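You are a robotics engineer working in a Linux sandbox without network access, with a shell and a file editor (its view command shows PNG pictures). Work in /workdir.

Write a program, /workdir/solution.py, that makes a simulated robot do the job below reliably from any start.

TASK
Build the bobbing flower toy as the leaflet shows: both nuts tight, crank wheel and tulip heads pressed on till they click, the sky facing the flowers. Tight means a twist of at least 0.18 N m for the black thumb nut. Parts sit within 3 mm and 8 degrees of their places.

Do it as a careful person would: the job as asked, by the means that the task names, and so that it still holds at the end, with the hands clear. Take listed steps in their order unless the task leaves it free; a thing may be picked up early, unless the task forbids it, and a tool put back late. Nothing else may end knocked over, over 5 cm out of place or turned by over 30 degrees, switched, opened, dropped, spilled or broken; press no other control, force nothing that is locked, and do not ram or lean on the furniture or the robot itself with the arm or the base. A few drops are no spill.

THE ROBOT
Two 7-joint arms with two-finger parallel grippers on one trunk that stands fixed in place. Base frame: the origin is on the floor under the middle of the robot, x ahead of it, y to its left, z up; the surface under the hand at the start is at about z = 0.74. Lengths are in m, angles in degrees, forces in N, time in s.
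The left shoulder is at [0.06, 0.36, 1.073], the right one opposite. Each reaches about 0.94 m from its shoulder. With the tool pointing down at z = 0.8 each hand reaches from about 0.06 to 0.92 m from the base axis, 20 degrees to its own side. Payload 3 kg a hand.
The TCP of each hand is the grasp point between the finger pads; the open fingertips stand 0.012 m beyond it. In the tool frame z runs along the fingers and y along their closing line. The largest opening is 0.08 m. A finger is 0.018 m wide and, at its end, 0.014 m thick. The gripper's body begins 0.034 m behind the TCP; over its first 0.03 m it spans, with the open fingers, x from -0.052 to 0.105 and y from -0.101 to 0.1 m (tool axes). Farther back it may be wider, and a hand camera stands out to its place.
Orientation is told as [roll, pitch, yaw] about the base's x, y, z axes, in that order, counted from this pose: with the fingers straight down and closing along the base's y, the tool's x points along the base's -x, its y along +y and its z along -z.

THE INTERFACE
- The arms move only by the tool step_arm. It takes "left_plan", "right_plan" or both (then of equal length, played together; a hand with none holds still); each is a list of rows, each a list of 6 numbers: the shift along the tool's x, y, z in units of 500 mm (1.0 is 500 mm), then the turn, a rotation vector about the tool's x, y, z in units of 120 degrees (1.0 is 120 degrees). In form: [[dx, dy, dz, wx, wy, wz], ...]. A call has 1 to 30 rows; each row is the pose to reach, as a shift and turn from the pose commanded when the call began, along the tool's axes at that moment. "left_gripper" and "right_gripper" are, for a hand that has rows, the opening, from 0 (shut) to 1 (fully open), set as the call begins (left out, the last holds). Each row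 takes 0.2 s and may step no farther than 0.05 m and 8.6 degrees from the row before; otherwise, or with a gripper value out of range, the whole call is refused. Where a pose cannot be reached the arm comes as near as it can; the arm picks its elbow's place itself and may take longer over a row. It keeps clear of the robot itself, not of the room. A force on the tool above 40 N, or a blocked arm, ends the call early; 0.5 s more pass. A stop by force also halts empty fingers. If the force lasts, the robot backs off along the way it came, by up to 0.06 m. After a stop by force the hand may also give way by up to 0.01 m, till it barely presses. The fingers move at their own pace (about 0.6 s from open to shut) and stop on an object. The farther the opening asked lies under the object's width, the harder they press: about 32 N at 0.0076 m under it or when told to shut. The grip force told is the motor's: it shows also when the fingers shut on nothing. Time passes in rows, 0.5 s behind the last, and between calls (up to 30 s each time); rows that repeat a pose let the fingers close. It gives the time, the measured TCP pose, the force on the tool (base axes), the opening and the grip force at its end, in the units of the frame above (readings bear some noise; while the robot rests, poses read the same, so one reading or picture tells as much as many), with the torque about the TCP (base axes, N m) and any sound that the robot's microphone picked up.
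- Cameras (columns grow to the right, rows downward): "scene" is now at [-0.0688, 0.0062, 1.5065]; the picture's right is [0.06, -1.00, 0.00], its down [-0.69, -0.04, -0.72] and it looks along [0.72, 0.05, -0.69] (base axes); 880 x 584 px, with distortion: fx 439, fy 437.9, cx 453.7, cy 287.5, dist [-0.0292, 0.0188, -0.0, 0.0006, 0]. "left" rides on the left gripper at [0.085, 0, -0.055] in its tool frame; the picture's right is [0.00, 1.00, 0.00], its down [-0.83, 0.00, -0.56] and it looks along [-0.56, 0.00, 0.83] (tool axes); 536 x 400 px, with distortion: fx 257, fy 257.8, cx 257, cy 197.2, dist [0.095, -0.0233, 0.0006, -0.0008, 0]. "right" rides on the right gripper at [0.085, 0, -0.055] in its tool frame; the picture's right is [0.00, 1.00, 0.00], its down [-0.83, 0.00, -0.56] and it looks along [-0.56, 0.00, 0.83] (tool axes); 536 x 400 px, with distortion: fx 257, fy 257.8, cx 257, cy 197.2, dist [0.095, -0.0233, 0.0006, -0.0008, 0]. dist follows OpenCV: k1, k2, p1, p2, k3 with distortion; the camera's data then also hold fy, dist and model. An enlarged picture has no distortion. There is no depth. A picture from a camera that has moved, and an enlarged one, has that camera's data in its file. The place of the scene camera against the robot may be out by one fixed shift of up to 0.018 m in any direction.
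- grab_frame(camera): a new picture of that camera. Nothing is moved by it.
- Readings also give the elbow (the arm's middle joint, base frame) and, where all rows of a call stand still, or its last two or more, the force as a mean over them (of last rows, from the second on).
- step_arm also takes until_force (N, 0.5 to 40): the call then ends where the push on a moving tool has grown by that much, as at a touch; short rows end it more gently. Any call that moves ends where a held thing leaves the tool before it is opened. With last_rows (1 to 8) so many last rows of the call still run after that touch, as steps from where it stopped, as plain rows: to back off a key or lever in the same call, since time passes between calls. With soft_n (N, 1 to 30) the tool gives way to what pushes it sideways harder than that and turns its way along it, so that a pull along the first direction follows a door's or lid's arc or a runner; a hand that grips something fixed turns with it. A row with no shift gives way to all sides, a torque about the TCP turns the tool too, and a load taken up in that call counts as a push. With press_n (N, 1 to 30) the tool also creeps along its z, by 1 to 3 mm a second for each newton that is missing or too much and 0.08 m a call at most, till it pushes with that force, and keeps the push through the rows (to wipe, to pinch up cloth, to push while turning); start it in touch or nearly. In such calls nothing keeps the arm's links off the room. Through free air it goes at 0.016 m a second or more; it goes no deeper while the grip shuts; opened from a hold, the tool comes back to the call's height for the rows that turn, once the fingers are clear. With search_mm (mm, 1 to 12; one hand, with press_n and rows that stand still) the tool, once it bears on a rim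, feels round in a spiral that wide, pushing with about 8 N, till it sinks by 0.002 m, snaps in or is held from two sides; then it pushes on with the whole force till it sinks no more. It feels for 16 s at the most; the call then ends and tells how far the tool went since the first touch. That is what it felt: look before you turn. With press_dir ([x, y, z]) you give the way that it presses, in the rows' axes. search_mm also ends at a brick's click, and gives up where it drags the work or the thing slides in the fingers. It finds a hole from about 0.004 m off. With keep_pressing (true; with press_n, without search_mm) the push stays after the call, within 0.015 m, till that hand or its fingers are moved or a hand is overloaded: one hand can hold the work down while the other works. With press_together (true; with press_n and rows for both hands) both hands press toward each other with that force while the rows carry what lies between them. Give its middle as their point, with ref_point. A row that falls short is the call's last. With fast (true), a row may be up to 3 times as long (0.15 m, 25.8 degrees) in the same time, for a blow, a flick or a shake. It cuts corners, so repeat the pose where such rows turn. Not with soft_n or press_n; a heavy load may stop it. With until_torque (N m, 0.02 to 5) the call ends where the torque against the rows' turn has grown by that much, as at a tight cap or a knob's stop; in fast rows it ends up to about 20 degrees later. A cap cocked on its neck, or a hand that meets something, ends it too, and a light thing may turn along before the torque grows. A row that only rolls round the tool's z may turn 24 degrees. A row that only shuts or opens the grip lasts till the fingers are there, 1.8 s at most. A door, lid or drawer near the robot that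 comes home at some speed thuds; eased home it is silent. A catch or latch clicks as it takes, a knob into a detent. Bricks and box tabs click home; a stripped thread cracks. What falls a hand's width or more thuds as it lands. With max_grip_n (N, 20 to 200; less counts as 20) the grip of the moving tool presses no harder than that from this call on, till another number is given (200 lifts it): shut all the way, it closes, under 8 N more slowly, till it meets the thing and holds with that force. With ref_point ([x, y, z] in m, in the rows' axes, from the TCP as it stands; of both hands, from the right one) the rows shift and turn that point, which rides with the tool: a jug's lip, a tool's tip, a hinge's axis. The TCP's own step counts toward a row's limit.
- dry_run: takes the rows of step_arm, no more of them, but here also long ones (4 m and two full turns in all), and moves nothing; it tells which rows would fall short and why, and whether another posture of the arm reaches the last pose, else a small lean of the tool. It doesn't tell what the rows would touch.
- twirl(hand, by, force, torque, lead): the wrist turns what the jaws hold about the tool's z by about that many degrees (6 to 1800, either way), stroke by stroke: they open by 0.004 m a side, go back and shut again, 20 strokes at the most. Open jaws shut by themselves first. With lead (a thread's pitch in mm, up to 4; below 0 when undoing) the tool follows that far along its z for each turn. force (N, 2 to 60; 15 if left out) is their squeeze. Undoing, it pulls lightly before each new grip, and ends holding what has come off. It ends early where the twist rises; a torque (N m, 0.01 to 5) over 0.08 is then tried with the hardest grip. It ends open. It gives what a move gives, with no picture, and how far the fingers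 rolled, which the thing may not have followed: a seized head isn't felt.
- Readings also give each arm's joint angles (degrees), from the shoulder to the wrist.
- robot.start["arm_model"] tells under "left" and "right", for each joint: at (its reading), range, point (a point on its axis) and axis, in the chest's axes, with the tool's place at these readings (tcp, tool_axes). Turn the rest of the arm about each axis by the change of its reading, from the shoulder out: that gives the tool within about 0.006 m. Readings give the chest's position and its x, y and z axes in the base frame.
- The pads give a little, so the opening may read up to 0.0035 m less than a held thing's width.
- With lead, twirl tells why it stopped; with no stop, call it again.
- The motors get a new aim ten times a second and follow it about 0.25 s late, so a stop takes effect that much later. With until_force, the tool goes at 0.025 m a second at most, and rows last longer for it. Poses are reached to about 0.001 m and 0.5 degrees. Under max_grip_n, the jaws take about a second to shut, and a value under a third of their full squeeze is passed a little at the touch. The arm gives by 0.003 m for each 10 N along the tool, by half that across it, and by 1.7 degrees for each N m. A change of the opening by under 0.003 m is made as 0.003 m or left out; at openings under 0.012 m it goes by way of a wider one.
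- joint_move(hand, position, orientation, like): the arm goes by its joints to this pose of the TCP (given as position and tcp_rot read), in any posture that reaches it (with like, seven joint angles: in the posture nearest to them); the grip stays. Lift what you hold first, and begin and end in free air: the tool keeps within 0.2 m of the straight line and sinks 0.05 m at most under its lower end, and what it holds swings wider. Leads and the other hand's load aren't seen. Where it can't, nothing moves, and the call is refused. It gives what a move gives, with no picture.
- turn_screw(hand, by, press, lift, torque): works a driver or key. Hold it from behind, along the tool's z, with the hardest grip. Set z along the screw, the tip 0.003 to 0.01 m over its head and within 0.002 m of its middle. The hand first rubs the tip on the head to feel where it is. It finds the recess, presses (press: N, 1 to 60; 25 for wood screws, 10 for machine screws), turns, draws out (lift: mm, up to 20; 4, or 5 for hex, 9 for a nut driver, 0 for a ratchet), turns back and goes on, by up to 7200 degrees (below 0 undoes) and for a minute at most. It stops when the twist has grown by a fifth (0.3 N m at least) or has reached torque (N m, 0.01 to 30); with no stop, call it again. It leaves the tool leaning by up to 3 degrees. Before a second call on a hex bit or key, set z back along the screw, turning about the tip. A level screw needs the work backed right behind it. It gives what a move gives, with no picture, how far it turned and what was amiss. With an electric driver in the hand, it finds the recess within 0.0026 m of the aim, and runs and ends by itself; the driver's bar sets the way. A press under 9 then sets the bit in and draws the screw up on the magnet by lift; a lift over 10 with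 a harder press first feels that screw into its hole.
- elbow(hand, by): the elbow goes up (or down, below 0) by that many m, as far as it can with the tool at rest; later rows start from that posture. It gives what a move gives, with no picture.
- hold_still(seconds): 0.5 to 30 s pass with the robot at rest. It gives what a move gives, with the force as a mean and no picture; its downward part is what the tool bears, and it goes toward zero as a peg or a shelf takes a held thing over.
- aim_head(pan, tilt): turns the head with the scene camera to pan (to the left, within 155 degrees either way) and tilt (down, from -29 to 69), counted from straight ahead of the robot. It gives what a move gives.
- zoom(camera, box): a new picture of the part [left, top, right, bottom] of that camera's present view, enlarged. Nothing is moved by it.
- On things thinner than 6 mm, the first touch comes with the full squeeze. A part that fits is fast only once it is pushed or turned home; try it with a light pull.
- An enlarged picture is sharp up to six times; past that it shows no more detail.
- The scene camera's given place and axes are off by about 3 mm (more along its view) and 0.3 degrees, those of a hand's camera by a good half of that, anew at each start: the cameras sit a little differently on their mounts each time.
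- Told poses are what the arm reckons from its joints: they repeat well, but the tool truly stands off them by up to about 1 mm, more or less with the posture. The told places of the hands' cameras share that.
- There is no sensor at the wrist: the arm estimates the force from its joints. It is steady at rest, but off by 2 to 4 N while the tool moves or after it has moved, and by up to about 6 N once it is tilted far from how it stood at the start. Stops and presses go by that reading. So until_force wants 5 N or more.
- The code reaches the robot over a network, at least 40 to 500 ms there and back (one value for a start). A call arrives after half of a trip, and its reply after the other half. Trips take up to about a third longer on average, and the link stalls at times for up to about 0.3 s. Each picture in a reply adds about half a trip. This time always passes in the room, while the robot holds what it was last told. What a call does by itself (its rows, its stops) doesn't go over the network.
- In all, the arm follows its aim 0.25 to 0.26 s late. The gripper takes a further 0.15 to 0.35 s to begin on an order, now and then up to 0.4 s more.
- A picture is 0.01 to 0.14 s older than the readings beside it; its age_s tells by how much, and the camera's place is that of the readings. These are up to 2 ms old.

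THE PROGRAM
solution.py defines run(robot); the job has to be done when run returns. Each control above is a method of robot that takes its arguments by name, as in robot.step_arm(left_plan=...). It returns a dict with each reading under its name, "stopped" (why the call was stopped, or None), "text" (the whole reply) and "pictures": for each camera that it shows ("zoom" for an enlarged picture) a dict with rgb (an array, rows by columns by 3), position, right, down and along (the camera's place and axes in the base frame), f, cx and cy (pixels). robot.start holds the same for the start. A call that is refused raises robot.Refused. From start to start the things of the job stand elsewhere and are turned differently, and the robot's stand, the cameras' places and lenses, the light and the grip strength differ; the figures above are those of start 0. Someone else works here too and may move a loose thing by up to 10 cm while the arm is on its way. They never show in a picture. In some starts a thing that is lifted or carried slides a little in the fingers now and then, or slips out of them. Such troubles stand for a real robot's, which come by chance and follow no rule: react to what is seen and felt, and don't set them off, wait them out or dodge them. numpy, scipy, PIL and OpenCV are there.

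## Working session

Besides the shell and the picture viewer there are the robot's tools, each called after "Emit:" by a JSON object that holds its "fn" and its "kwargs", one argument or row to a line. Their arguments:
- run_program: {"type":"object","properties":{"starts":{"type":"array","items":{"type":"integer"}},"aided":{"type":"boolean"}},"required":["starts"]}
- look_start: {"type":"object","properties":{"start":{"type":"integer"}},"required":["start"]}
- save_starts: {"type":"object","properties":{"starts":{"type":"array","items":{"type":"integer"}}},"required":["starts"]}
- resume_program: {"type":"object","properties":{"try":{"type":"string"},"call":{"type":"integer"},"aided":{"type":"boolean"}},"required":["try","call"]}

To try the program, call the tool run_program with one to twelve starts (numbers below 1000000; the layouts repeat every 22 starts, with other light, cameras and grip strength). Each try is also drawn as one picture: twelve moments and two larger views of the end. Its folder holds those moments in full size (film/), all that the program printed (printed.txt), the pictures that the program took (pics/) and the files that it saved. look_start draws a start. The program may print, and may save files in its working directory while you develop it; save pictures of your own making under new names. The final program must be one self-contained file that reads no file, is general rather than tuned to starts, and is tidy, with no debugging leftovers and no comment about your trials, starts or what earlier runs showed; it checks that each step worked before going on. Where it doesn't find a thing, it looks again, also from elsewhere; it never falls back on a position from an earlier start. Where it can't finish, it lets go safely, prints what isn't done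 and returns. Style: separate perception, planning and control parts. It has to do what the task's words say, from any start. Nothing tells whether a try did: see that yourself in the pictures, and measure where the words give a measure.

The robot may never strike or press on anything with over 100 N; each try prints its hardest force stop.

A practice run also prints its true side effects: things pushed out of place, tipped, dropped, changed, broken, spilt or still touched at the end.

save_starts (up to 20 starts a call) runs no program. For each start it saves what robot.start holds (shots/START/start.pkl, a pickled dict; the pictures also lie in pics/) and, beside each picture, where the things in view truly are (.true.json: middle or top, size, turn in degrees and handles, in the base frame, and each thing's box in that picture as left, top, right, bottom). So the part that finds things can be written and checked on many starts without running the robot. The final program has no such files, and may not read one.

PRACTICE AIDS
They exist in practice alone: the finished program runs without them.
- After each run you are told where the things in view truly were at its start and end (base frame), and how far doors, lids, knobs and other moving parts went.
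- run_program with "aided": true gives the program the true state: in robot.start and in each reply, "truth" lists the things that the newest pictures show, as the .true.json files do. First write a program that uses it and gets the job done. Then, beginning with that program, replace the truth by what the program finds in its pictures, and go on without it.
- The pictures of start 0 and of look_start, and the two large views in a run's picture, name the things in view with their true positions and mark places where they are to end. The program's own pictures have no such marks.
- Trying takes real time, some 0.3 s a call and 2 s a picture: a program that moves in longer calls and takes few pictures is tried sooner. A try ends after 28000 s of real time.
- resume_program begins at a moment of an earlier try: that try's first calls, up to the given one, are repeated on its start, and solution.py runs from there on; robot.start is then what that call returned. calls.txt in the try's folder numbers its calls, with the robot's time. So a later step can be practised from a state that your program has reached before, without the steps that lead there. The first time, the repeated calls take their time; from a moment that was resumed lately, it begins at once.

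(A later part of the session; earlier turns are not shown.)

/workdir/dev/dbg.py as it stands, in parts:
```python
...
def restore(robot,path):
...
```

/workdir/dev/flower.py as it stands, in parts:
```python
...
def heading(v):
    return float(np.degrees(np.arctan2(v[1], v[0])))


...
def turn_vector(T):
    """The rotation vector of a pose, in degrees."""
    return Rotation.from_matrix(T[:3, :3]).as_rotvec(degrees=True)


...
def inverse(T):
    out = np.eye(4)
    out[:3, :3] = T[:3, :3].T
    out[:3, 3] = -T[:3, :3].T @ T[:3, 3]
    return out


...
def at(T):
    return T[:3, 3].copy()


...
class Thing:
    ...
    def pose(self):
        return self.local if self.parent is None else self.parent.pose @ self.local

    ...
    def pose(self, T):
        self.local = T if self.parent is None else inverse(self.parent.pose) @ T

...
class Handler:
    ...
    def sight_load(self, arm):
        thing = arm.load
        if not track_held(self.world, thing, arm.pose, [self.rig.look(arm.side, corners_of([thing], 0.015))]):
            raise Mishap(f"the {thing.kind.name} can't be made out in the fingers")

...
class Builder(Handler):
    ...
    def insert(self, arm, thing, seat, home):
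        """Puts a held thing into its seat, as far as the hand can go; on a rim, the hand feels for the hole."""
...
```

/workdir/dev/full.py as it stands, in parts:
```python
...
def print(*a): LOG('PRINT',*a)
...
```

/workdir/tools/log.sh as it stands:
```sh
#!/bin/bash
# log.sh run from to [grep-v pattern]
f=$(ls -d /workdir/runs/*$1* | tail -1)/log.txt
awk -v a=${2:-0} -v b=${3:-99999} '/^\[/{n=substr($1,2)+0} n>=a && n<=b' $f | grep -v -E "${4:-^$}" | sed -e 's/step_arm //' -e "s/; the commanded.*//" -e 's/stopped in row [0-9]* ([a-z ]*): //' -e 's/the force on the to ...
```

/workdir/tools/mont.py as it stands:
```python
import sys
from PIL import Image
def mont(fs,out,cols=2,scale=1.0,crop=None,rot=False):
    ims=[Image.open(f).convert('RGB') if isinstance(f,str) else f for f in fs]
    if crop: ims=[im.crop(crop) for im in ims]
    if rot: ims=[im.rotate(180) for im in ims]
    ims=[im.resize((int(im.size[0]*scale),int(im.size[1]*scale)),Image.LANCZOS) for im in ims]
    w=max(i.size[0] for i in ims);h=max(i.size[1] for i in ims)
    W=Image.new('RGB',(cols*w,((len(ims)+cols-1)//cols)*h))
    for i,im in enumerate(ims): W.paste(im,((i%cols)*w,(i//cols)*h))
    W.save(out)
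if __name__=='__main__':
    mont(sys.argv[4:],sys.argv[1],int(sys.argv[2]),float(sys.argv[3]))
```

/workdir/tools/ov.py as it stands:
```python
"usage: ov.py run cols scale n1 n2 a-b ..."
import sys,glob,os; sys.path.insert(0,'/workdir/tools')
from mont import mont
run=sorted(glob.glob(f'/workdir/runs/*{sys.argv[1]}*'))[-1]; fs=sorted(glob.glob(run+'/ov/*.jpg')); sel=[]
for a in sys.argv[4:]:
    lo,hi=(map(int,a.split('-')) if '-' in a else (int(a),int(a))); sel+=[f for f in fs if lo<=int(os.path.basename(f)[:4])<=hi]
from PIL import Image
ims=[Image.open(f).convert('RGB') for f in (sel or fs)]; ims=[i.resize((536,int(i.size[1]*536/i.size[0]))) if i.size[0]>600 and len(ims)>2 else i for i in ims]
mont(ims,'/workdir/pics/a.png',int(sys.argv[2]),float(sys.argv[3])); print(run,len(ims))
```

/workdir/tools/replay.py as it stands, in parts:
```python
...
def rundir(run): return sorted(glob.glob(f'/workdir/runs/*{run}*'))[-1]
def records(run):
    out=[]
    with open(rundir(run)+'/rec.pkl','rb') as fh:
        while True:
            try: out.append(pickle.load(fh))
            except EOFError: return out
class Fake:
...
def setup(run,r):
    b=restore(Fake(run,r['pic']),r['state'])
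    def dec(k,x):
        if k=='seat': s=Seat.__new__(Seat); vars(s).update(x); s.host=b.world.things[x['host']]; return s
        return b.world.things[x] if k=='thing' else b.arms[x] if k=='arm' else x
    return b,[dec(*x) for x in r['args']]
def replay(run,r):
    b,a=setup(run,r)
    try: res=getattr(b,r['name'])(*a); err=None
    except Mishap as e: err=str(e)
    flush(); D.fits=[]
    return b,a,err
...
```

Emit:
{"fn": "run_program", "kwargs": {
  "starts": [8,10,15,16,17,18,19,20],
  "aided": true
}}

```text
start 8: the program ran to its end; ended at 2959 s after 930 calls; force stops 0; side effects: none; picture: runs/050_start8/film.png
truly, at the start (base frame, m): crank toy base middle [0.816, 0.042, 0.798], turned -83.0 degrees; blue side wall middle [0.686, 0.428, 0.791], turned -68.0 degrees; blue side wall middle [0.708, 0.374, 0.791], turned -68.0 degrees; camshaft middle [0.662, 0.08, 0.773], turned 97.0 degrees; green deck middle [0.566, 0.116, 0.753], turned -91.0 degrees; medium green stem middle [0.827, -0.343, 0.809], turned -93.0 degrees; leaf pair middle [0.633, -0.181, 0.747], turned -109.0 degrees; long green stem middle [0.832, -0.251, 0.821], turned -93.0 degrees; leaf pair middle [0.68, -0.22, 0.747], turned -80.0 degrees; short green stem middle [0.829, -0.297, 0.798], turned -93.0 degrees; leaf pair middle [0.62, -0.349, 0.747], turned -50.0 degrees; red toadstool middle [0.835, -0.205, 0.784], turned -93.0 degrees; white fence middle [0.852, 0.313, 0.775], turned -93.0 degrees; sky board middle [0.914, 0.31, 0.852], turned -93.0 degrees; black thumb nut middle [0.634, -0.102, 0.748], turned -87.0 degrees; black thumb nut middle [0.581, -0.2, 0.748], turned -118.0 degrees
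truly, at the end (base frame, m): crank toy base middle [0.725, -0.051, 0.798], turned -88.0 degrees; blue side wall middle [0.721, 0.064, 0.789], turned -88.0 degrees; blue side wall middle [0.729, -0.166, 0.789], turned -88.0 degrees; camshaft middle [0.724, -0.058, 0.801], turned 2.0 degrees; green deck middle [0.725, -0.052, 0.845], turned -88.0 degrees; medium green stem middle [0.722, 0.0, 0.873], turned -78.0 degrees; leaf pair middle [0.721, 0.0, 0.898], turned -46.0 degrees; long green stem middle [0.724, -0.053, 0.894], turned -77.0 degrees; leaf pair middle [0.726, -0.104, 0.881], turned -7.0 degrees; short green stem middle [0.726, -0.104, 0.867], turned 146.0 degrees; leaf pair middle [0.722, -0.054, 0.93], turned -112.0 degrees; red toadstool middle [0.674, 0.032, 0.77], turned -75.0 degrees; white fence middle [0.676, -0.083, 0.773], turned -88.0 degrees; sky board middle [0.777, -0.049, 0.85], turned -88.0 degrees; black thumb nut middle [0.748, -0.143, 0.852], turned 175.0 degrees; black thumb nut middle [0.702, 0.04, 0.852], turned -61.0 degrees
[] 930 calls 2446 s real 2959.3 s robot

start 10: the program ran to its end; ended at 4713 s after 1413 calls; force stops 0; side effects: toy bloom2 on the floor; picture: runs/050_start10/film.png
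truly, at the start (base frame, m): crank toy base middle [0.786, 0.044, 0.798], turned -91.0 degrees; blue side wall middle [0.573, 0.367, 0.791], turned -80.0 degrees; blue side wall middle [0.583, 0.31, 0.791], turned -80.0 degrees; camshaft middle [0.663, 0.043, 0.773], turned 100.0 degrees; green deck middle [0.59, 0.045, 0.753], turned -88.0 degrees; medium green stem middle [0.83, -0.317, 0.809], turned -89.0 degrees; leaf pair middle [0.685, -0.148, 0.747], turned -88.0 degrees; long green stem middle [0.827, -0.225, 0.821], turned -89.0 degrees; leaf pair middle [0.66, -0.249, 0.747], turned -52.0 degrees; short green stem middle [0.829, -0.271, 0.798], turned -89.0 degrees; leaf pair middle [0.588, -0.284, 0.747], turned -51.0 degrees; red toadstool middle [0.826, -0.179, 0.784], turned -89.0 degrees; white fence middle [0.895, 0.253, 0.775], turned -90.0 degrees; sky board middle [0.958, 0.254, 0.852], turned -90.0 degrees; black thumb nut middle [0.609, -0.138, 0.748], turned -114.0 degrees; black thumb nut middle [0.6, -0.192, 0.748], turned -108.0 degrees
truly, at the end (base frame, m): crank toy base middle [0.731, 0.096, 0.798], turned -90.0 degrees; blue side wall middle [0.731, 0.211, 0.789], turned -90.0 degrees; blue side wall middle [0.73, -0.019, 0.789], turned -90.0 degrees; camshaft middle [0.73, 0.09, 0.801], turned 0.0 degrees; green deck middle [0.731, 0.096, 0.845], turned -90.0 degrees; medium green stem middle [0.73, 0.149, 0.873], turned 121.0 degrees; leaf pair middle [0.73, 0.15, 0.898], turned 133.0 degrees; long green stem middle [0.735, 0.028, 0.767], turned -62.0 degrees; leaf pair middle [0.66, -0.249, 0.747], turned -52.0 degrees; short green stem middle [0.731, 0.044, 0.867], turned -85.0 degrees; leaf pair middle [0.731, 0.045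, 0.88], turned 174.0 degrees; red toadstool middle [0.683, 0.181, 0.77], turned -128.0 degrees; white fence middle [0.895, 0.253, 0.775], turned -90.0 degrees; sky board middle [0.958, 0.254, 0.852], turned -90.0 degrees; black thumb nut middle [0.711, 0.188, 0.852], turned -133.0 degrees; black thumb nut middle [0.75, 0.004, 0.852], turned -180.0 degrees
[] 1413 calls 3882 s real 4573.5 s robot

start 15: the program ran to its end; ended at 193 s after 76 calls; force stops 0; side effects: toy wall1 is still touched; picture: runs/050_start15/film.png
truly, at the start (base frame, m): crank toy base middle [0.814, 0.069, 0.798], turned -88.0 degrees; blue side wall middle [0.6, 0.397, 0.791], turned -73.0 degrees; blue side wall middle [0.617, 0.342, 0.791], turned -73.0 degrees; camshaft middle [0.672, 0.085, 0.773], turned 100.0 degrees; green deck middle [0.569, 0.068, 0.753], turned -84.0 degrees; medium green stem middle [0.854, -0.313, 0.809], turned -90.0 degrees; leaf pair middle [0.617, -0.151, 0.747], turned -134.0 degrees; long green stem middle [0.853, -0.221, 0.821], turned -90.0 degrees; leaf pair middle [0.659, -0.223, 0.747], turned -95.0 degrees; short green stem middle [0.853, -0.267, 0.798], turned -90.0 degrees; leaf pair middle [0.649, -0.32, 0.747], turned -102.0 degrees; red toadstool middle [0.853, -0.175, 0.784], turned -90.0 degrees; white fence middle [0.813, 0.377, 0.775], turned -76.0 degrees; sky board middle [0.873, 0.392, 0.852], turned -76.0 degrees; black thumb nut middle [0.613, -0.092, 0.748], turned -95.0 degrees; black thumb nut middle [0.583, -0.217, 0.748], turned -81.0 degrees
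truly, at the end (base frame, m): crank toy base middle [0.774, 0.001, 0.798], turned -98.0 degrees; blue side wall middle [0.789, 0.115, 0.789], turned -98.0 degrees; blue side wall middle [0.756, -0.111, 0.846], turned 82.0 degrees; camshaft middle [0.672, 0.085, 0.773], turned 100.0 degrees; green deck middle [0.569, 0.068, 0.753], turned -84.0 degrees; medium green stem middle [0.854, -0.313, 0.809], turned -90.0 degrees; leaf pair middle [0.617, -0.151, 0.747], turned -134.0 degrees; long green stem middle [0.853, -0.221, 0.821], turned -90.0 degrees; leaf pair middle [0.659, -0.223, 0.747], turned -95.0 degrees; short green stem middle [0.853, -0.267, 0.798], turned -90.0 degrees; leaf pair middle [0.649, -0.32, 0.747], turned -102.0 degrees; red toadstool middle [0.853, -0.175, 0.784], turned -90.0 degrees; white fence middle [0.813, 0.377, 0.775], turned -76.0 degrees; sky board middle [0.873, 0.392, 0.852], turned -76.0 degrees; black thumb nut middle [0.613, -0.092, 0.748], turned -95.0 degrees; black thumb nut middle [0.583, -0.217, 0.748], turned -81.0 degrees
['wall', 'camshaft', 'deck', 'nut', 'nut', 'crank wheel', 'short stem', 'medium stem', 'long stem', 'leaf pair', 'leaf pair', 'leaf pair', 'purple tulip', 'red tulip', 'yellow tulip', 'toadstool', 'fence', 'sky'] 76 calls 220 s real 192.6 s robot

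start 16: the program ran to its end; ended at 3088 s after 987 calls; force stops 0; side effects: none; picture: runs/050_start16/film.png
truly, at the start (base frame, m): crank toy base middle [0.827, 0.067, 0.798], turned -74.0 degrees; blue side wall middle [0.66, 0.378, 0.791], turned -106.0 degrees; blue side wall middle [0.644, 0.322, 0.791], turned -106.0 degrees; camshaft middle [0.668, 0.037, 0.773], turned 105.0 degrees; green deck middle [0.573, 0.063, 0.753], turned -87.0 degrees; medium green stem middle [0.832, -0.323, 0.809], turned -95.0 degrees; leaf pair middle [0.697, -0.158, 0.747], turned -122.0 degrees; long green stem middle [0.84, -0.231, 0.821], turned -95.0 degrees; leaf pair middle [0.742, -0.297, 0.747], turned -98.0 degrees; short green stem middle [0.836, -0.277, 0.798], turned -95.0 degrees; leaf pair middle [0.609, -0.289, 0.747], turned -81.0 degrees; red toadstool middle [0.844, -0.186, 0.784], turned -95.0 degrees; white fence middle [0.846, 0.351, 0.775], turned -60.0 degrees; sky board middle [0.899, 0.382, 0.852], turned -60.0 degrees; black thumb nut middle [0.548, -0.118, 0.748], turned -63.0 degrees; black thumb nut middle [0.633, -0.184, 0.748], turned -126.0 degrees
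truly, at the end (base frame, m): crank toy base middle [0.669, -0.215, 0.798], turned -89.0 degrees; blue side wall middle [0.666, -0.1, 0.789], turned -89.0 degrees; blue side wall middle [0.672, -0.33, 0.789], turned 91.0 degrees; camshaft middle [0.668, -0.221, 0.801], turned 1.0 degrees; green deck middle [0.669, -0.215, 0.845], turned -89.0 degrees; medium green stem middle [0.667, -0.162, 0.874], turned 172.0 degrees; leaf pair middle [0.673, -0.215, 0.931], turned -93.0 degrees; long green stem middle [0.672, -0.215, 0.894], turned -168.0 degrees; leaf pair middle [0.666, -0.161, 0.898], turned -126.0 degrees; short green stem middle [0.671, -0.267, 0.866], turned -145.0 degrees; leaf pair middle [0.672, -0.267, 0.88], turned -142.0 degrees; red toadstool middle [0.619, -0.131, 0.77], turned 28.0 degrees; white fence middle [0.62, -0.246, 0.773], turned -89.0 degrees; sky board middle [0.932, 0.271, 0.763], turned -66.0 degrees; black thumb nut middle [0.647, -0.123, 0.852], turned 19.0 degrees; black thumb nut middle [0.691, -0.306, 0.852], turned -163.0 degrees
[] 987 calls 2424 s real 3047.0 s robot

start 17: the program ran to its end; ended at 4437 s after 1331 calls; force stops 0; side effects: none; picture: runs/050_start17/film.png
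truly, at the start (base frame, m): crank toy base middle [0.798, 0.051, 0.798], turned -95.0 degrees; blue side wall middle [0.637, 0.343, 0.791], turned -116.0 degrees; blue side wall middle [0.612, 0.291, 0.791], turned -116.0 degrees; camshaft middle [0.669, 0.029, 0.773], turned 94.0 degrees; green deck middle [0.559, 0.038, 0.753], turned -90.0 degrees; medium green stem middle [0.849, -0.287, 0.809], turned -89.0 degrees; leaf pair middle [0.66, -0.165, 0.747], turned -90.0 degrees; long green stem middle [0.848, -0.195, 0.821], turned -89.0 degrees; leaf pair middle [0.687, -0.234, 0.747], turned -76.0 degrees; short green stem middle [0.848, -0.241, 0.798], turned -89.0 degrees; leaf pair middle [0.656, -0.351, 0.747], turned -88.0 degrees; red toadstool middle [0.847, -0.149, 0.784], turned -89.0 degrees; white fence middle [0.817, 0.381, 0.775], turned -114.0 degrees; sky board middle [0.873, 0.355, 0.852], turned -114.0 degrees; black thumb nut middle [0.569, -0.148, 0.748], turned -96.0 degrees; black thumb nut middle [0.619, -0.217, 0.748], turned -95.0 degrees
truly, at the end (base frame, m): crank toy base middle [0.678, -0.243, 0.798], turned -89.0 degrees; blue side wall middle [0.675, -0.128, 0.789], turned 91.0 degrees; blue side wall middle [0.68, -0.358, 0.789], turned -89.0 degrees; camshaft middle [0.678, -0.249, 0.801], turned -178.0 degrees; green deck middle [0.678, -0.243, 0.845], turned -89.0 degrees; medium green stem middle [0.675, -0.191, 0.875], turned 125.0 degrees; leaf pair middle [0.674, -0.19, 0.9], turned 6.0 degrees; long green stem middle [0.677, -0.243, 0.895], turned -132.0 degrees; leaf pair middle [0.677, -0.294, 0.877], turned -160.0 degrees; short green stem middle [0.678, -0.295, 0.864], turned 13.0 degrees; leaf pair middle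 [0.678, -0.243, 0.931], turned -76.0 degrees; red toadstool middle [0.85, -0.15, 0.784], turned -90.0 degrees; white fence middle [0.719, 0.381, 0.767], turned -93.0 degrees; sky board middle [0.897, 0.073, 0.802], turned -101.0 degrees; black thumb nut middle [0.656, -0.151, 0.852], turned 119.0 degrees; black thumb nut middle [0.7, -0.335, 0.852], turned -131.0 degrees
[] 1331 calls 3639 s real 4406.5 s robot

start 18: the program ran to its end; ended at 5520 s after 1793 calls; force stops 0; side effects: toy bloom0 on the floor; toy bloom2 on the floor; picture: runs/050_start18/film.png
truly, at the start (base frame, m): crank toy base middle [0.801, 0.064, 0.798], turned -85.0 degrees; blue side wall middle [0.655, 0.386, 0.791], turned -66.0 degrees; blue side wall middle [0.679, 0.333, 0.791], turned -66.0 degrees; camshaft middle [0.647, 0.062, 0.773], turned 92.0 degrees; green deck middle [0.56, 0.04, 0.753], turned -89.0 degrees; medium green stem middle [0.88, -0.284, 0.809], turned -88.0 degrees; leaf pair middle [0.685, -0.135, 0.747], turned -93.0 degrees; long green stem middle [0.876, -0.192, 0.821], turned -88.0 degrees; leaf pair middle [0.703, -0.251, 0.747], turned -111.0 degrees; short green stem middle [0.878, -0.238, 0.798], turned -88.0 degrees; leaf pair middle [0.611, -0.329, 0.747], turned -59.0 degrees; red toadstool middle [0.874, -0.146, 0.784], turned -88.0 degrees; white fence middle [0.824, 0.363, 0.775], turned -77.0 degrees; sky board middle [0.884, 0.377, 0.852], turned -77.0 degrees; black thumb nut middle [0.634, -0.113, 0.748], turned -99.0 degrees; black thumb nut middle [0.587, -0.199, 0.748], turned -66.0 degrees
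truly, at the end (base frame, m): crank toy base middle [0.615, -0.224, 0.798], turned -88.0 degrees; blue side wall middle [0.611, -0.109, 0.789], turned -88.0 degrees; blue side wall middle [0.619, -0.339, 0.789], turned -88.0 degrees; camshaft middle [0.614, -0.23, 0.799], turned 2.0 degrees; green deck middle [0.615, -0.225, 0.845], turned -88.0 degrees; medium green stem middle [0.614, -0.172, 0.875], turned -31.0 degrees; leaf pair middle [0.612, -0.228, 0.923], turned -77.0 degrees; long green stem middle [0.614, -0.227, 0.887], turned -118.0 degrees; leaf pair middle [0.613, -0.172, 0.87], turned -174.0 degrees; short green stem middle [0.618, -0.277, 0.872], turned 62.0 degrees; leaf pair middle [0.619, -0.277, 0.885], turned 101.0 degrees; red toadstool middle [0.564, -0.141, 0.77], turned -135.0 degrees; white fence middle [0.566, -0.256, 0.773], turned 92.0 degrees; sky board middle [0.779, 0.109, 0.743], turned -142.0 degrees; black thumb nut middle [0.638, -0.316, 0.852], turned -150.0 degrees; black thumb nut middle [0.592, -0.133, 0.852], turned 177.0 degrees
[] 1793 calls 3836 s real 5486.1 s robot

start 19: the program ran to its end; ended at 3112 s after 990 calls; force stops 0; side effects: none; picture: runs/050_start19/film.png
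truly, at the start (base frame, m): crank toy base middle [0.807, 0.045, 0.798], turned -85.0 degrees; blue side wall middle [0.64, 0.372, 0.791], turned -103.0 degrees; blue side wall middle [0.627, 0.316, 0.791], turned -103.0 degrees; camshaft middle [0.671, 0.035, 0.773], turned 105.0 degrees; green deck middle [0.568, 0.035, 0.753], turned -89.0 degrees; medium green stem middle [0.826, -0.345, 0.809], turned -88.0 degrees; leaf pair middle [0.642, -0.154, 0.747], turned -115.0 degrees; long green stem middle [0.822, -0.253, 0.821], turned -88.0 degrees; leaf pair middle [0.73, -0.286, 0.747], turned -88.0 degrees; short green stem middle [0.824, -0.299, 0.798], turned -88.0 degrees; leaf pair middle [0.68, -0.362, 0.747], turned -57.0 degrees; red toadstool middle [0.82, -0.207, 0.784], turned -88.0 degrees; white fence middle [0.85, 0.343, 0.775], turned -116.0 degrees; sky board middle [0.906, 0.316, 0.852], turned -116.0 degrees; black thumb nut middle [0.589, -0.149, 0.748], turned -72.0 degrees; black thumb nut middle [0.577, -0.206, 0.748], turned -85.0 degrees
truly, at the end (base frame, m): crank toy base middle [0.738, 0.081, 0.798], turned -88.0 degrees; blue side wall middle [0.734, 0.197, 0.789], turned -88.0 degrees; blue side wall middle [0.742, -0.033, 0.789], turned 92.0 degrees; camshaft middle [0.738, 0.075, 0.801], turned 2.0 degrees; green deck middle [0.738, 0.081, 0.845], turned -88.0 degrees; medium green stem middle [0.737, 0.133, 0.873], turned -138.0 degrees; leaf pair middle [0.742, 0.03, 0.88], turned -52.0 degrees; long green stem middle [0.74, 0.081, 0.894], turned -54.0 degrees; leaf pair middle [0.742, 0.081, 0.93], turned -55.0 degrees; short green stem middle [0.741, 0.029, 0.867], turned -54.0 degrees; leaf pair middle [0.739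, 0.133, 0.898], turned 133.0 degrees; red toadstool middle [0.688, 0.165, 0.77], turned 7.0 degrees; white fence middle [0.579, -0.142, 0.743], turned 135.0 degrees; sky board middle [0.871, 0.339, 0.852], turned -94.0 degrees; black thumb nut middle [0.715, 0.173, 0.852], turned -52.0 degrees; black thumb nut middle [0.761, -0.01, 0.852], turned -27.0 degrees
[] 990 calls 2662 s real 3059.2 s robot

start 20: the program ran to its end; ended at 3761 s after 930 calls; force stops 0; side effects: none; picture: runs/050_start20/film.png
truly, at the start (base frame, m): crank toy base middle [0.83, 0.059, 0.798], turned -82.0 degrees; blue side wall middle [0.753, 0.384, 0.791], turned -120.0 degrees; blue side wall middle [0.725, 0.334, 0.791], turned -120.0 degrees; camshaft middle [0.689, 0.034, 0.773], turned 106.0 degrees; green deck middle [0.583, 0.026, 0.753], turned -83.0 degrees; medium green stem middle [0.841, -0.284, 0.809], turned -88.0 degrees; leaf pair middle [0.716, -0.159, 0.747], turned -86.0 degrees; long green stem middle [0.839, -0.192, 0.821], turned -88.0 degrees; leaf pair middle [0.58, -0.185, 0.747], turned -82.0 degrees; short green stem middle [0.84, -0.238, 0.798], turned -88.0 degrees; leaf pair middle [0.726, -0.224, 0.747], turned -90.0 degrees; red toadstool middle [0.837, -0.146, 0.784], turned -88.0 degrees; white fence middle [0.864, 0.357, 0.775], turned -101.0 degrees; sky board middle [0.925, 0.345, 0.852], turned -101.0 degrees; black thumb nut middle [0.639, -0.135, 0.748], turned -95.0 degrees; black thumb nut middle [0.639, -0.213, 0.748], turned -93.0 degrees
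truly, at the end (base frame, m): crank toy base middle [0.76, 0.089, 0.798], turned -81.0 degrees; blue side wall middle [0.743, 0.203, 0.789], turned -81.0 degrees; blue side wall middle [0.778, -0.025, 0.789], turned -81.0 degrees; camshaft middle [0.761, 0.083, 0.801], turned 9.0 degrees; green deck middle [0.761, 0.089, 0.845], turned -81.0 degrees; medium green stem middle [0.746, -0.289, 0.747], turned -88.0 degrees; leaf pair middle [0.716, -0.159, 0.747], turned -86.0 degrees; long green stem middle [0.879, -0.041, 0.746], turned -59.0 degrees; leaf pair middle [0.58, -0.185, 0.747], turned -82.0 degrees; short green stem middle [0.769, 0.063, 0.851], turned 43.0 degrees; leaf pair middle [0.726, -0.224, 0.747], turned -90.0 degrees; red toadstool middle [0.7, 0.166, 0.77], turned 104.0 degrees; white fence middle [0.825, 0.346, 0.775], turned -79.0 degrees; sky board middle [0.886, 0.356, 0.852], turned -80.0 degrees; black thumb nut middle [0.794, 0.001, 0.852], turned -119.0 degrees; black thumb nut middle [0.727, 0.177, 0.852], turned 151.0 degrees
[] 930 calls 3083 s real 3714.3 s robot
```

```bash
cd /workdir; for s in 8 10 15 16 17 18 19 20; do echo "== $s: $(grep -E "LAB step" runs/050_start$s/log.txt | sed -E 's/.*LAB step ([0-9]+) ([a-z]{3})[a-z ]* (OK|FAILED) ([0-9]+) calls.*/\1\2:\3\4/; s/OK/+/; s/FAILED/FAIL/' | tr '\n' ' ')"; echo "   drops: $(grep -E "LAB drop [a-z]|slipped out" runs/050_start$s/log.txt | grep -v '!!' | sed -E 's/^\[([0-9]+).*LAB drop ([a-z]{3}).*/\1\2/; s/^\[([0-9]+).*the ([a-z]{3}).*slipped.*/\1REAL\2/' | tr '\n' ' ')"; done; W=220 tools/log.sh 050_start15 40 80 "fit|joint_move" | tail -60
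```

```text
== 8: 0wal:+22 1wal:+32 2cam:+25 3dec:+23 4nut:+54 5nut:+31 6cra:+52 7sho:+49 8med:+46 9lon:+129 10lea:+49 11lea:+21 12lea:+50 13pur:FAIL52 14red:+46 15yel:+46 16toa:+31 17fen:+95 18sky:+58 
   drops: 264sho 313med 358lon 490lea 558lea 610pur 660red 706yel 812fen 893sky 
== 10: 0wal:+22 1wal:+32 2cam:+25 3dec:+24 4nut:+54 5nut:+26 6cra:+314 7sho:+46 8med:+47 9lon:FAIL264 10lea:+47 11lea:+51 13pur:FAIL225 14red:+54 16toa:+110 17fen:FAIL38 18sky:FAIL11 
   drops: 211cra 524sho 570med 620lon 882lea 934lea 980pur 1208red 1275toa 
== 15: 0wal:+22 1wal:FAIL32 
   drops: 
== 16: 0wal:+25 1wal:+32 2cam:+24 3dec:+63 4nut:+54 5nut:+29 6cra:+82 7sho:+23 8med:+46 9lon:+50 10lea:+27 11lea:+45 12lea:+22 13pur:+26 14red:+49 15yel:+125 16toa:+72 17fen:+115 18sky:FAIL61 
   drops: 254cra 356med 403lon 454lea 479lea 572red 636yel 760toa 833fen 872REALfen 948sky 
== 17: 0wal:+23 1wal:+32 2cam:+26 3dec:+23 4nut:+48 5nut:+28 6cra:+63 7sho:+65 8med:+52 9lon:+63 10lea:+49 11lea:+112 12lea:+50 13pur:+187 14red:+56 15yel:+50 16toa:FAIL13 17fen:FAIL249 18sky:FAIL121 
   drops: 208cra 269sho 339med 390lon 450lea 498lea 613lea 774pur 850red 905yel 979fen 1229sky 
== 18: 0wal:+23 1wal:+31 2cam:+46 3dec:+20 4nut:+47 5nut:+28 6cra:FAIL95 7sho:+48 8med:+77 9lon:+49 10lea:+246 11lea:+59 12lea:+62 13pur:FAIL228 14red:FAIL263 15yel:+73 16toa:+64 17fen:+85 18sky:FAIL230 
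   drops: 78REALcam 222cra 317sho 364med 445lon 490lea 738lea 809lea 860pur 1101red 1349yel 1437toa 1509fen 1571sky 
== 19: 0wal:+22 1wal:+26 2cam:+25 3dec:+23 4nut:+46 5nut:+27 6cra:+51 7sho:+24 8med:+45 9lon:+23 10lea:+49 11lea:+126 12lea:+58 13pur:+56 14red:+23 15yel:+125 16toa:+68 17fen:FAIL121 18sky:FAIL34 
   drops: 268med 336lea 387lea 514lea 569pur 649yel 778toa 867fen 
== 20: 0wal:+22 1wal:+32 2cam:+27 3dec:+25 4nut:+64 5nut:+40 6cra:+62 7sho:FAIL389 8med:FAIL37 9lon:FAIL57 16toa:+92 17fen:FAIL37 18sky:FAIL25 
   drops: 236cra 298sho 687med 725lon 796toa 
[62] PRINT Trouble: no hand can get hold of the base.
[62] recover
[63] elbow left 0 {by: 0.15} [ 739.5 -109.5 863. ] yaw 172 lean 30>-8 F [ 0.5 1. -0.6] o 11.7 (J, [39, 55, -5, 74, -23, 27, -132]) 
[63] TEXT left hand out of reach, approached as far as the arm can: row 1
[63] survey
[64] slide base
[64] grips_on base
[64] !! grips_on no hand can get hold of the base
[64] !! slide no hand can get hold of the base
[64] PRINT Trouble: no hand can get hold of the base.
[64] recover
[65] elbow left 0 {by: 0.15} [ 739.5 -109.5 863. ] yaw 172 lean 30>-8 F [ 0.5 0.9 -0.5] o 11.7 (J, [39, 55, -5, 74, -23, 27, -132]) 
[65] TEXT left hand out of reach, approached as far as the arm can: row 1
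[65] survey
[66] lay_down left
[66] !! lay_down the wall cant be laid down
[66] !! recover the wall cant be laid down
[66] PRINT Trouble: the wall cant be laid down.
[66] recover
[67] elbow left 0 {by: 0.15} [ 739.5 -109.5 863. ] yaw 172 lean 30>-8 F [ 0.4 0.8 -0.5] o 11.7 (J, [39, 55, -5, 74, -23, 27, -132]) 
[67] TEXT left hand out of reach, approached as far as the arm can: row 1
[67] survey
[68] lay_down left
[68] !! lay_down the wall cant be laid down
[68] !! recover the wall cant be laid down
[68] PRINT Trouble: the wall cant be laid down.
[68] recover
[69] elbow left 0 {by: 0.15} [ 739.5 -109.5 863. ] yaw 172 lean 30>-8 F [ 0.4 0.9 -0.6] o 11.7 (J, [39, 55, -5, 74, -23, 27, -132]) 
[69] TEXT left hand out of reach, approached as far as the arm can: row 1
[69] survey
[70] lay_down left
[70] !! lay_down the wall cant be laid down
[70] !! recover the wall cant be laid down
[70] PRINT Trouble: the wall cant be laid down.
[70] LAB step 1 wall FAILED 32 calls 124 s
[70] recover
[71] elbow left 0 {by: 0.15} [ 739.5 -109.5 863. ] yaw 172 lean 30>-8 F [ 0.4 0.9 -0.6] o 11.7 (J, [39, 55, -5, 74, -23, 27, -132]) 
[71] TEXT left hand out of reach, approached as far as the arm can: row 1
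[71] survey
[72] lay_down left
[72] !! lay_down the wall cant be laid down
[72] !! recover the wall cant be laid down
[72] PRINT Trouble: the wall cant be laid down.
[72] recover
[73] elbow left 0 {by: 0.15} [ 739.5 -109.5 863. ] yaw 172 lean 30>-8 F [ 0.4 1. -0.6] o 11.7 (J, [39, 55, -5, 74, -23, 27, -132]) 
[73] TEXT left hand out of reach, approached as far as the arm can: row 1
[73] survey
[74] lay_down left
[74] !! lay_down the wall cant be laid down
[74] !! recover the wall cant be laid down
[74] PRINT Trouble: the wall cant be laid down.
[74] recover
[75] elbow left 0 {by: 0.15} [ 739.5 -109.5 863. ] yaw 172 lean 30>-8 F [ 0.4 0.9 -0.7] o 11.7 (J, [39, 55, -5, 74, -23, 27, -132]) 
[75] TEXT left hand out of reach, approached as far as the arm can: row 1
[75] survey
[76] lay_down left
[76] !! lay_down the wall cant be laid down
[76] !! recover the wall cant be laid down
[76] PRINT Trouble: the wall cant be laid down.
[76] END [wall, camshaft, deck, nut, nut, crank wheel, short stem, medium stem, long stem, leaf pair, leaf pair, leaf pair, purple tulip, red tulip, yellow tulip, toadstool, fence, sky]
```

```bash
cd /workdir && W=200 tools/log.sh 050_start15 36 62 "fit|joint_move|survey" | head -60
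```

```text
[37] right 22 {right_gripper: 1.0} [ 498. -404. 1000.2] yaw 39 lean 2>79 F [0.1 1.3 0.3] o 80.0 (J, [-8, -13, 2, 144, 3, 48, -47]) 
[38] right 11 {} [ 400.3 -549.5 1000.5] yaw 25 lean 0>25 F [-1.1 0.8 -0.2] o 80.0 
[38] === checkpoint i1 call 38
[38] LAB step 0 wall OK 22 calls 32 s
[38] slide base
[38] grips_on base
[38] -> grips_on 
 pick left [809.3 184.2 820.1] yaw -88 lean 15>-88 open 77 back [-1. 14. 53.] cost 0.0 in-part [-115. 0. 80.]
 place left [788. 113.6 820. ] yaw -99 lean 15>-99 open 77 back [ 2. 14. 53.] cost 0.0 in-part [-115. 0. 80.] 0.3s
[39] left 9 {left_gripper: 0.965} [808.4 198.2 873.7] yaw -88 lean 15>-88 F [0.3 0.9 0.1] o 77.6 
[41] left 1 {} [808.3 194.6 862.6] yaw -88 lean 15>-88 F [0.5 0.7 0.3] o 77.6 
[42] left 7 {until_force: 8} [809.5 184. 820.6] yaw -88 lean 15>-87 F [1. 0.6 0.2] o 77.6 
[44] left 1 {left_gripper: 0.0} [809.4 184. 820.7] yaw -88 lean 15>-87 F [1.4 0.7 0.5] o 55.7 
[45] left 23 {} [789.6 114.6 820.7] yaw -99 lean 15>-98 F [1. 3.5 2.3] o 55.7 (J, [18, 58, -4, 66, 22, 56, -95]) 
[45] withdraw left
[46] left 1 {left_gripper: 0.965} [789.4 114.3 820.7] yaw -99 lean 15>-98 F [0.6 0.1 0.3] o 77.6 
[47] left 10 {} [791.4 127.7 873. ] yaw -99 lean 15>-99 F [ 1.4 -0.4 0.9] o 77.6 
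[48] install wall
[48] plan wall
[48] -> plan 
 pick left [634. 346.7 808.2] yaw 17 lean 30>-163 open 34 back [26. 8. 48.] cost 0.1 in-part [ 0. 18. 60.]
 place left [ 739.8 -110.5 806.5] yaw 172 lean 30>-8 open 34 back [-27. 4. 48.] cost 0.1 in-part [ -0. -18. 60.] 0.7s
[48] take wall
[49] left 22 {left_gripper: 0.425} [667.5 343.8 871.9] yaw 11 lean 29>-161 F [-0.4 -1.4 -0.7] o 34.4 (J, [20, 44, -27, 86, 25, 84, -3]) 
[50] left 6 {} [659.4 354.9 856.1] yaw 17 lean 30>-162 F [ 0.8 -0.1 -0.5] o 34.4 
[52] left 1 {} [655.1 353.3 845.7] yaw 17 lean 29>-164 F [ 0.6 -1.5 0.3] o 34.4 
[53] left 7 {until_force: 8} [634.3 346.8 808.2] yaw 17 lean 29>-165 F [-0.2 0.3 0.7] o 34.4 
[55] left 4 {until_force: 8} [632.5 346.4 808.7] yaw 18 lean 28>-163 F [0.3 1. 0.1] o 34.4 
[56] left 1 {left_gripper: 0.0} [632.5 346.4 808.7] yaw 18 lean 28>-163 F [0.1 0.9 0.2] o 11.7 
[57] left 6 {} [632.6 347. 842.8] yaw 18 lean 28>-163 F [-1.3 -1.6 -0.4] o 11.7 
[57] carry
[58] left 22 {} [608.2 97.5 863.1] yaw -94 lean 7>-56 F [ 0.6 -0.4 0.2] o 11.7 (J, [35, 25, -10, 119, 15, 30, -80]) 
[59] left 25 {} [ 739.6 -109.4 862.9] yaw 172 lean 30>-8 F [ 0.5 0.9 -0.6] o 11.7 (J, [39, 55, -5, 74, -23, 27, -132]) 
[60] plan wall
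[60] -> plan NONE 0.9s
[60] rescue wall
[60] lay_down left
[60] !! lay_down the wall cant be laid down
[60] !! rescue the wall cant be laid down
[60] !! install the wall cant be laid down
[60] PRINT Trouble: the wall cant be laid down.
[60] recover
[61] elbow left 0 {by: 0.15} [ 739.5 -109.5 863. ] yaw 172 lean 30>-8 F [ 0.5 1. -0.6] o 11.7 (J, [39, 55, -5, 74, -23, 27, -132]) 
[61] TEXT left hand out of reach, approached as far as the arm can: row 1
[62] slide base
[62] grips_on base
[62] !! grips_on no hand can get hold of the base
[62] !! slide no hand can get hold of the base
[62] PRINT Trouble: no hand can get hold of the base.
[62] recover
```

```bash
cd /workdir && for s in 10 20; do n=$(grep "LAB step 16" runs/050_start$s/log.txt | sed -E 's/^\[([0-9]+).*/\1/'); W=170 tools/log.sh 050_start$s $n $((n+24)) "fit|joint_move|survey|recover|\] (left|right) [0-9]|!!" | head -34; echo; done
```

```text
[1362] left 26 {left_gripper: 1.0} [ 399.7 550.1 1000.6] yaw -25 lean 0>128 F [-1.1 -0.8 -1.6] o 80.2 (J, [-19, -22, -10, 153, -5, 49, -50]) 
[1362] === checkpoint i13 call 1362
[1362] LAB step 16 toadstool OK 110 calls 258 s
[1362] slide sky rack
[1362] grips_on sky rack
[1362] PRINT Trouble: no hand can get hold of the sky rack.
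[1363] right 27 {right_gripper: 1.0} [ 503.8 -237.5 1025.8] yaw 99 lean 23>13 F [ 1.2 -2.8 -0.4] o 80.2 (J, [68, -32, -56, 152, -51, 33, -48]) 
[1364] right 18 {} [ 399.5 -550. 999.9] yaw 25 lean 0>0 F [-1.3 -3.2 2.1] o 80.2 (J, [31, -42, -59, 150, -40, 61, -23]) 
[1366] slide sky rack
[1366] grips_on sky rack
[1366] PRINT Trouble: no hand can get hold of the sky rack.
[1367] install fence
[1367] plan fence
[1367] -> plan NONE 0.3s
[1367] rescue fence
[1367] PRINT Trouble: no hand can bring the fence to its place as things stand.
[1368] slide sky rack
[1368] grips_on sky rack
[1368] PRINT Trouble: no hand can get hold of the sky rack.
[1369] slide sky rack
[1369] grips_on sky rack
[1369] PRINT Trouble: no hand can get hold of the sky rack.
[1370] install fence
[1370] plan fence
[1370] -> plan NONE 0.4s
[1370] rescue fence
[1370] PRINT Trouble: no hand can bring the fence to its place as things stand.
[1371] slide sky rack
[1371] grips_on sky rack
[1371] PRINT Trouble: no hand can get hold of the sky rack.
[1372] slide sky rack
[1372] grips_on sky rack
[1372] PRINT Trouble: no hand can get hold of the sky rack.
[1373] install fence

[866] left 22 {left_gripper: 1.0} [ 399.7 549.8 1000.3] yaw -25 lean 0>91 F [-1.3 -3.1 0.3] o 77.7 (J, [-38, -22, 9, 153, 4, 49, -58]) 
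[866] === checkpoint i8 call 866
[866] LAB step 16 toadstool OK 92 calls 128 s
[866] slide sky rack
[866] grips_on sky rack
[866] -> grips_on 
 pick left [871.1 422.6 791. ] yaw -44 lean 31>-44 open 35 back [-20. 20. 47.] cost 0.9 in-part [-65. -35. 51.]
 place left [802.8 408.8 791.2] yaw -22 lean 31>-22 open 35 back [-26. 11. 47.] cost 0.9 in-part [-65. -35. 51.] 0.2s
[867] right 27 {right_gripper: 1.0} [ 517.1 -240.6 1024. ] yaw 99 lean 23>14 F [ 2.2 1.5 -1.2] o 79.9 (J, [2, -18, 14, 153, 9, 22, -91]) 
[868] right 18 {} [ 400.1 -550. 1000.5] yaw 25 lean 0>160 F [ 0.3 -0.5 -3.3] o 79.9 (J, [-32, -22, 3, 153, 2, 49, -56]) 
[869] left 29 {left_gripper: 0.442} [851.5 442.9 839.1] yaw -44 lean 31>-45 F [-0.9 -4.5 0.8] o 35.5 (J, [-24, 57, 21, 76, 17, 34, -72]) 
[871] left 1 {} [852.5 438.9 829.3] yaw -44 lean 31>-44 F [ 1.4 -3.5 0.3] o 35.5 
[872] left 7 {until_force: 8} [867.9 423.6 791.7] yaw -44 lean 31>-44 F [ 0.6 -3.6 0.2] o 35.5 
[874] left 1 {left_gripper: 0.0} [867.9 423.7 791.7] yaw -44 lean 31>-44 F [ 0.6 -3.7 0.1] o 11.8 
[875] left 18 {} [803.2 409.5 791.6] yaw -22 lean 31>-21 F [ 3.2 -3. 2.8] o 11.8 (J, [-17, 51, 16, 96, 25, 7, -55]) 
[875] withdraw left
[876] left 1 {left_gripper: 0.442} [802.5 409.4 791.6] yaw -22 lean 31>-21 F [ 0.6 -3.1 0.9] o 35.2 
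[877] left 10 {} [776.7 419.6 839. ] yaw -22 lean 31>-21 F [ 0.5 -2.6 1.4] o 35.2 
[878] slide base
[878] install fence
[878] plan fence
[878] -> plan NONE 0.6s
[878] rescue fence
[878] PRINT Trouble: no hand can bring the fence to its place as things stand.
[879] left 27 {left_gripper: 1.0} [ 400. 549.8 1000.5] yaw -25 lean 0>-88 F [ 0.7 -2.3 0.1] o 79.5 (J, [-31, -22, 2, 153, 1, 49, -55]) 
[880] slide sky rack
[880] slide base
[880] grips_on base
[880] -> grips_on 
 pick left [764.8 89.9 838.2] yaw -90 lean 0>142 open 78 back [ 0. -0. 55.] cost 0.0 in-part [ 0. 0. 98.]
 place left [759.8 79.9 838.2] yaw -96 lean 0>136 open 78 back [ 0. -0. 55.] cost 0.0 in-part [ 0. 0. 98.] 0.3s
[881] left 20 {left_gripper: 0.971} [710.4 159.5 999.9] yaw -80 lean 0>-80 F [-1.1 -3. 0.4] o 79.5 (J, [-1, 28, 22, 92, -12, 62, -56]) 
[882] left 11 {} [764.6 90.2 891. ] yaw -90 lean 0>143 F [-0.7 -1.4 0.3] o 79.5 
[884] left 1 {} [763. 90.8 883.1] yaw -90 lean 0>143 F [-1.7 -0.8 -1.5] o 79.5 
```

```bash
cd /workdir && (OMP_NUM_THREADS=1 python tools/dry.py "[10,20]" "[16,17,18]" 2>&1 | tail -3); W=200 tools/log.sh 050_start15 59 60 | grep fit | head -12; python tools/ov.py 050_start15 3 0.8 51 54 60
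```

```text
10: <bas -6,-24,-5> <bas -50,30,3> <bas 0,-10,6R> toa:R <sky -42,-8,22L> <bas -10,-140,-9R> fen:L(3) <bas 5,50,3R> sky:L[-76 0.679 0.674]
20: <bas -25,-19,-8> <bas -55,0,-3> <bas 5,-20,-6> <bas 0,60,6R> toa:R <sky -43,-0,22L> <bas -5,-120,-9R> fen:L(4) <bas 0,120,12R> sky:L[-25 0.698 0.674]
[60] fit [60] wall s0.45 n62 d[-0.1 -0. -0.1 0.4 0.3 0. ] {}
[60] fit [60] wall s0.45 n62 d[-0.3 -0.1 -0.1 0.5 1.3 0.1] {}
[60] fit [60] wall s0.56 n52 d[ 1. -0.2 0.1 0.5 4.4 0.1] {}
[60] fit [60] wall s0.38 n73 d[ 2.1 -0.4 -0.4 -0.6 0.7 0.7] {}
[60] fit [60] wall s0.48 n86 d[-1.9 0.2 -2.5 -0.2 -5.6 -0.4] {}
[60] fit [60] wall s0.51 n51 d[-2.6 0.4 -4.2 -0.2 6.4 -0.7] {}
[60] fit [60] wall s0.49 n51 d[-0.7 0.1 -0.8 0.3 1.8 -0.1] {}
[60] fit [60] wall s0.45 n62 d[-0.8 -0.1 -0.8 0.5 6.3 0.1] {}
[60] fit [60] wall s0.47 n66 d[-0.6 -0.1 1.5 0.5 -0.7 -0.2] {}
[60] fit [60] wall s0.46 n65 d[ 2.4 0.1 2.1 0. -14.2 -0.3] {}
[60] fit [60] wall s0.34 n62 d[-1. 0.6 -0.7 1.7 2. 0.4] {}
/workdir/runs/050_start15 3
```

View /workdir/pics/a.png

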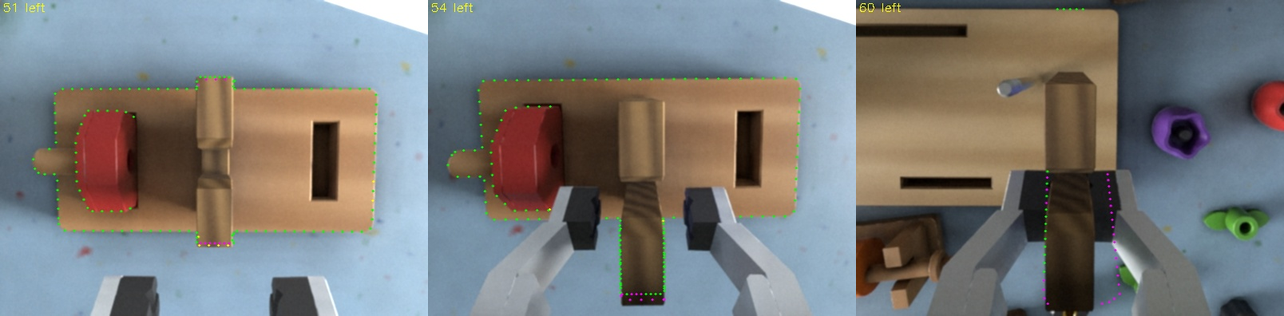

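```bash
cd /workdir && W=200 tools/log.sh 050_start15 59 60 | grep fit | sort -t's' -k2 -r | head -4; cat > /tmp/t7.py <<'E'
import sys; sys.argv=['x']; exec(open('/workdir/tools/replay.py').read().split("if __name__")[0])
VERB[0]=False
R=[r for r in records('050_start15') if r['n']==59][0]
b,a=setup('050_start15',R); th=a[0].load; T0=th.local; b.sight_load(a[0]); d=th.local@inverse(T0); print(at(d)*1000,turn_vector(d))
sys.path.insert(0,'/workdir/tools')
for run,cp in(('050_start10','i13'),('050_start20','i8')):
    b=restore(Fake(run,0),rundir(run)+f'/cp_{cp}.pkl'); w=b.world
    print(run,[(t.kind.name,(t.middle*1000).round().tolist(),t.stray) for t in w.things if t.known and (t.parent is None or t.stray)])
    print(w.racks[2].pose[:3,3],heading(w.racks[2].pose[:3,0]))
E
OMP_NUM_THREADS=1 python /tmp/t7.py; W=170 tools/log.sh 050_start20 878 905 "fit|joint_move|survey|recover|\] (left|right) [0-9]|!!" | head -40
```

```text
[60] fit [60] wall s0.56 n52 d[ 1. -0.2 0.1 0.5 4.4 0.1] {}
[60] fit [60] wall s0.51 n51 d[-2.6 0.4 -4.2 -0.2 6.4 -0.7] {}
[60] fit [60] wall s0.49 n51 d[-0.7 0.1 -0.8 0.3 1.8 -0.1] {}
[60] fit [60] wall s0.48 n86 d[-1.9 0.2 -2.5 -0.2 -5.6 -0.4] {}
[-30.85  -0.08 -16.5 ] [ 0.46 -0.06  0.09]
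050_start10 [('base', [731.0, 96.0, 799.0], False), ('leaflet', [971.0, -100.0, 869.0], False), ('cradle', [625.0, 51.0, 761.0], False), ('wall rack', [584.0, 310.0, 751.0], False), ('sky rack', [923.0, 252.0, 751.0], False), ('stem rack', [830.0, -249.0, 757.0], False), ('long stem', [739.0, 9.0, 769.0], True), ('yellow tulip', [751.0, -292.0, 755.0], False), ('leaf pair', [661.0, -249.0, 747.0], False)]
[0.92 0.25 0.74] -90.62920377242042
050_start20 [('base', [762.0, 90.0, 799.0], False), ('leaflet', [1046.0, -113.0, 869.0], False), ('cradle', [652.0, 39.0, 761.0], False), ('wall rack', [727.0, 334.0, 751.0], False), ('sky rack', [893.0, 352.0, 751.0], False), ('stem rack', [843.0, -219.0, 757.0], False), ('long stem', [880.0, -40.0, 748.0], False), ('short stem', [729.0, -292.0, 748.0], False), ('medium stem', [750.0, -290.0, 748.0], False), ('red tulip', [776.0, -253.0, 755.0], False), ('yellow tulip', [752.0, -340.0, 754.0], False), ('purple tulip', [766.0, -157.0, 755.0], False), ('leaf pair', [583.0, -187.0, 747.0], False), ('leaf pair', [729.0, -225.0, 748.0], False), ('leaf pair', [718.0, -160.0, 748.0], False)]
[0.89 0.35 0.74] -101.14428214684759
[878] slide base
[878] install fence
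[878] plan fence
[878] -> plan NONE 0.6s
[878] rescue fence
[878] PRINT Trouble: no hand can bring the fence to its place as things stand.
[879] left 27 {left_gripper: 1.0} [ 400. 549.8 1000.5] yaw -25 lean 0>-88 F [ 0.7 -2.3 0.1] o 79.5 (J, [-31, -22, 2, 153, 1, 49, -55]) 
[880] slide sky rack
[880] slide base
[880] grips_on base
[880] -> grips_on 
 pick left [764.8 89.9 838.2] yaw -90 lean 0>142 open 78 back [ 0. -0. 55.] cost 0.0 in-part [ 0. 0. 98.]
 place left [759.8 79.9 838.2] yaw -96 lean 0>136 open 78 back [ 0. -0. 55.] cost 0.0 in-part [ 0. 0. 98.] 0.3s
[881] left 20 {left_gripper: 0.971} [710.4 159.5 999.9] yaw -80 lean 0>-80 F [-1.1 -3. 0.4] o 79.5 (J, [-1, 28, 22, 92, -12, 62, -56]) 
[882] left 11 {} [764.6 90.2 891. ] yaw -90 lean 0>143 F [-0.7 -1.4 0.3] o 79.5 
[884] left 1 {} [763. 90.8 883.1] yaw -90 lean 0>143 F [-1.7 -0.8 -1.5] o 79.5 
[885] left 7 {until_force: 8} [762.7 89.7 838.1] yaw -90 lean 0>-90 F [-1.8 -3.2 0.2] o 79.5 
[887] left 1 {left_gripper: 0.0} [762.7 89.8 838.2] yaw -90 lean 0>-64 F [-2.1 -2.9 1.1] o 55.9 
[888] left 6 {} [759.8 80.1 838.4] yaw -96 lean 0>-69 F [ 1. -0.1 0. ] o 55.9 
[888] withdraw left
[889] left 1 {left_gripper: 0.971} [759.6 79.4 838.2] yaw -96 lean 0>-70 F [-1.6 -1.8 0.1] o 77.7 
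[890] left 10 {} [759.1 79.3 892.6] yaw -96 lean 0>-70 F [-0.7 -3.5 -1.2] o 77.7 
[891] install fence
[891] plan fence
[891] -> plan NONE 0.3s
[891] rescue fence
[891] PRINT Trouble: no hand can bring the fence to its place as things stand.
[892] left 22 {left_gripper: 1.0} [ 472.5 456. 1000.3] yaw -40 lean 0>-129 F [-0.1 -4. -1.2] o 77.7 (J, [-22, -16, 9, 147, 4, 49, -55]) 
[893] left 9 {} [ 400. 550. 1001.2] yaw -25 lean 1>76 F [-0.7 -3.9 0.9] o 77.7 
[894] slide sky rack
[894] slide base
[894] install fence
[894] plan fence
[894] -> plan NONE 0.3s
[894] rescue fence
[894] PRINT Trouble: no hand can bring the fence to its place as things stand.
[895] slide sky rack
[895] slide base
[895] install fence
[895] plan fence
```

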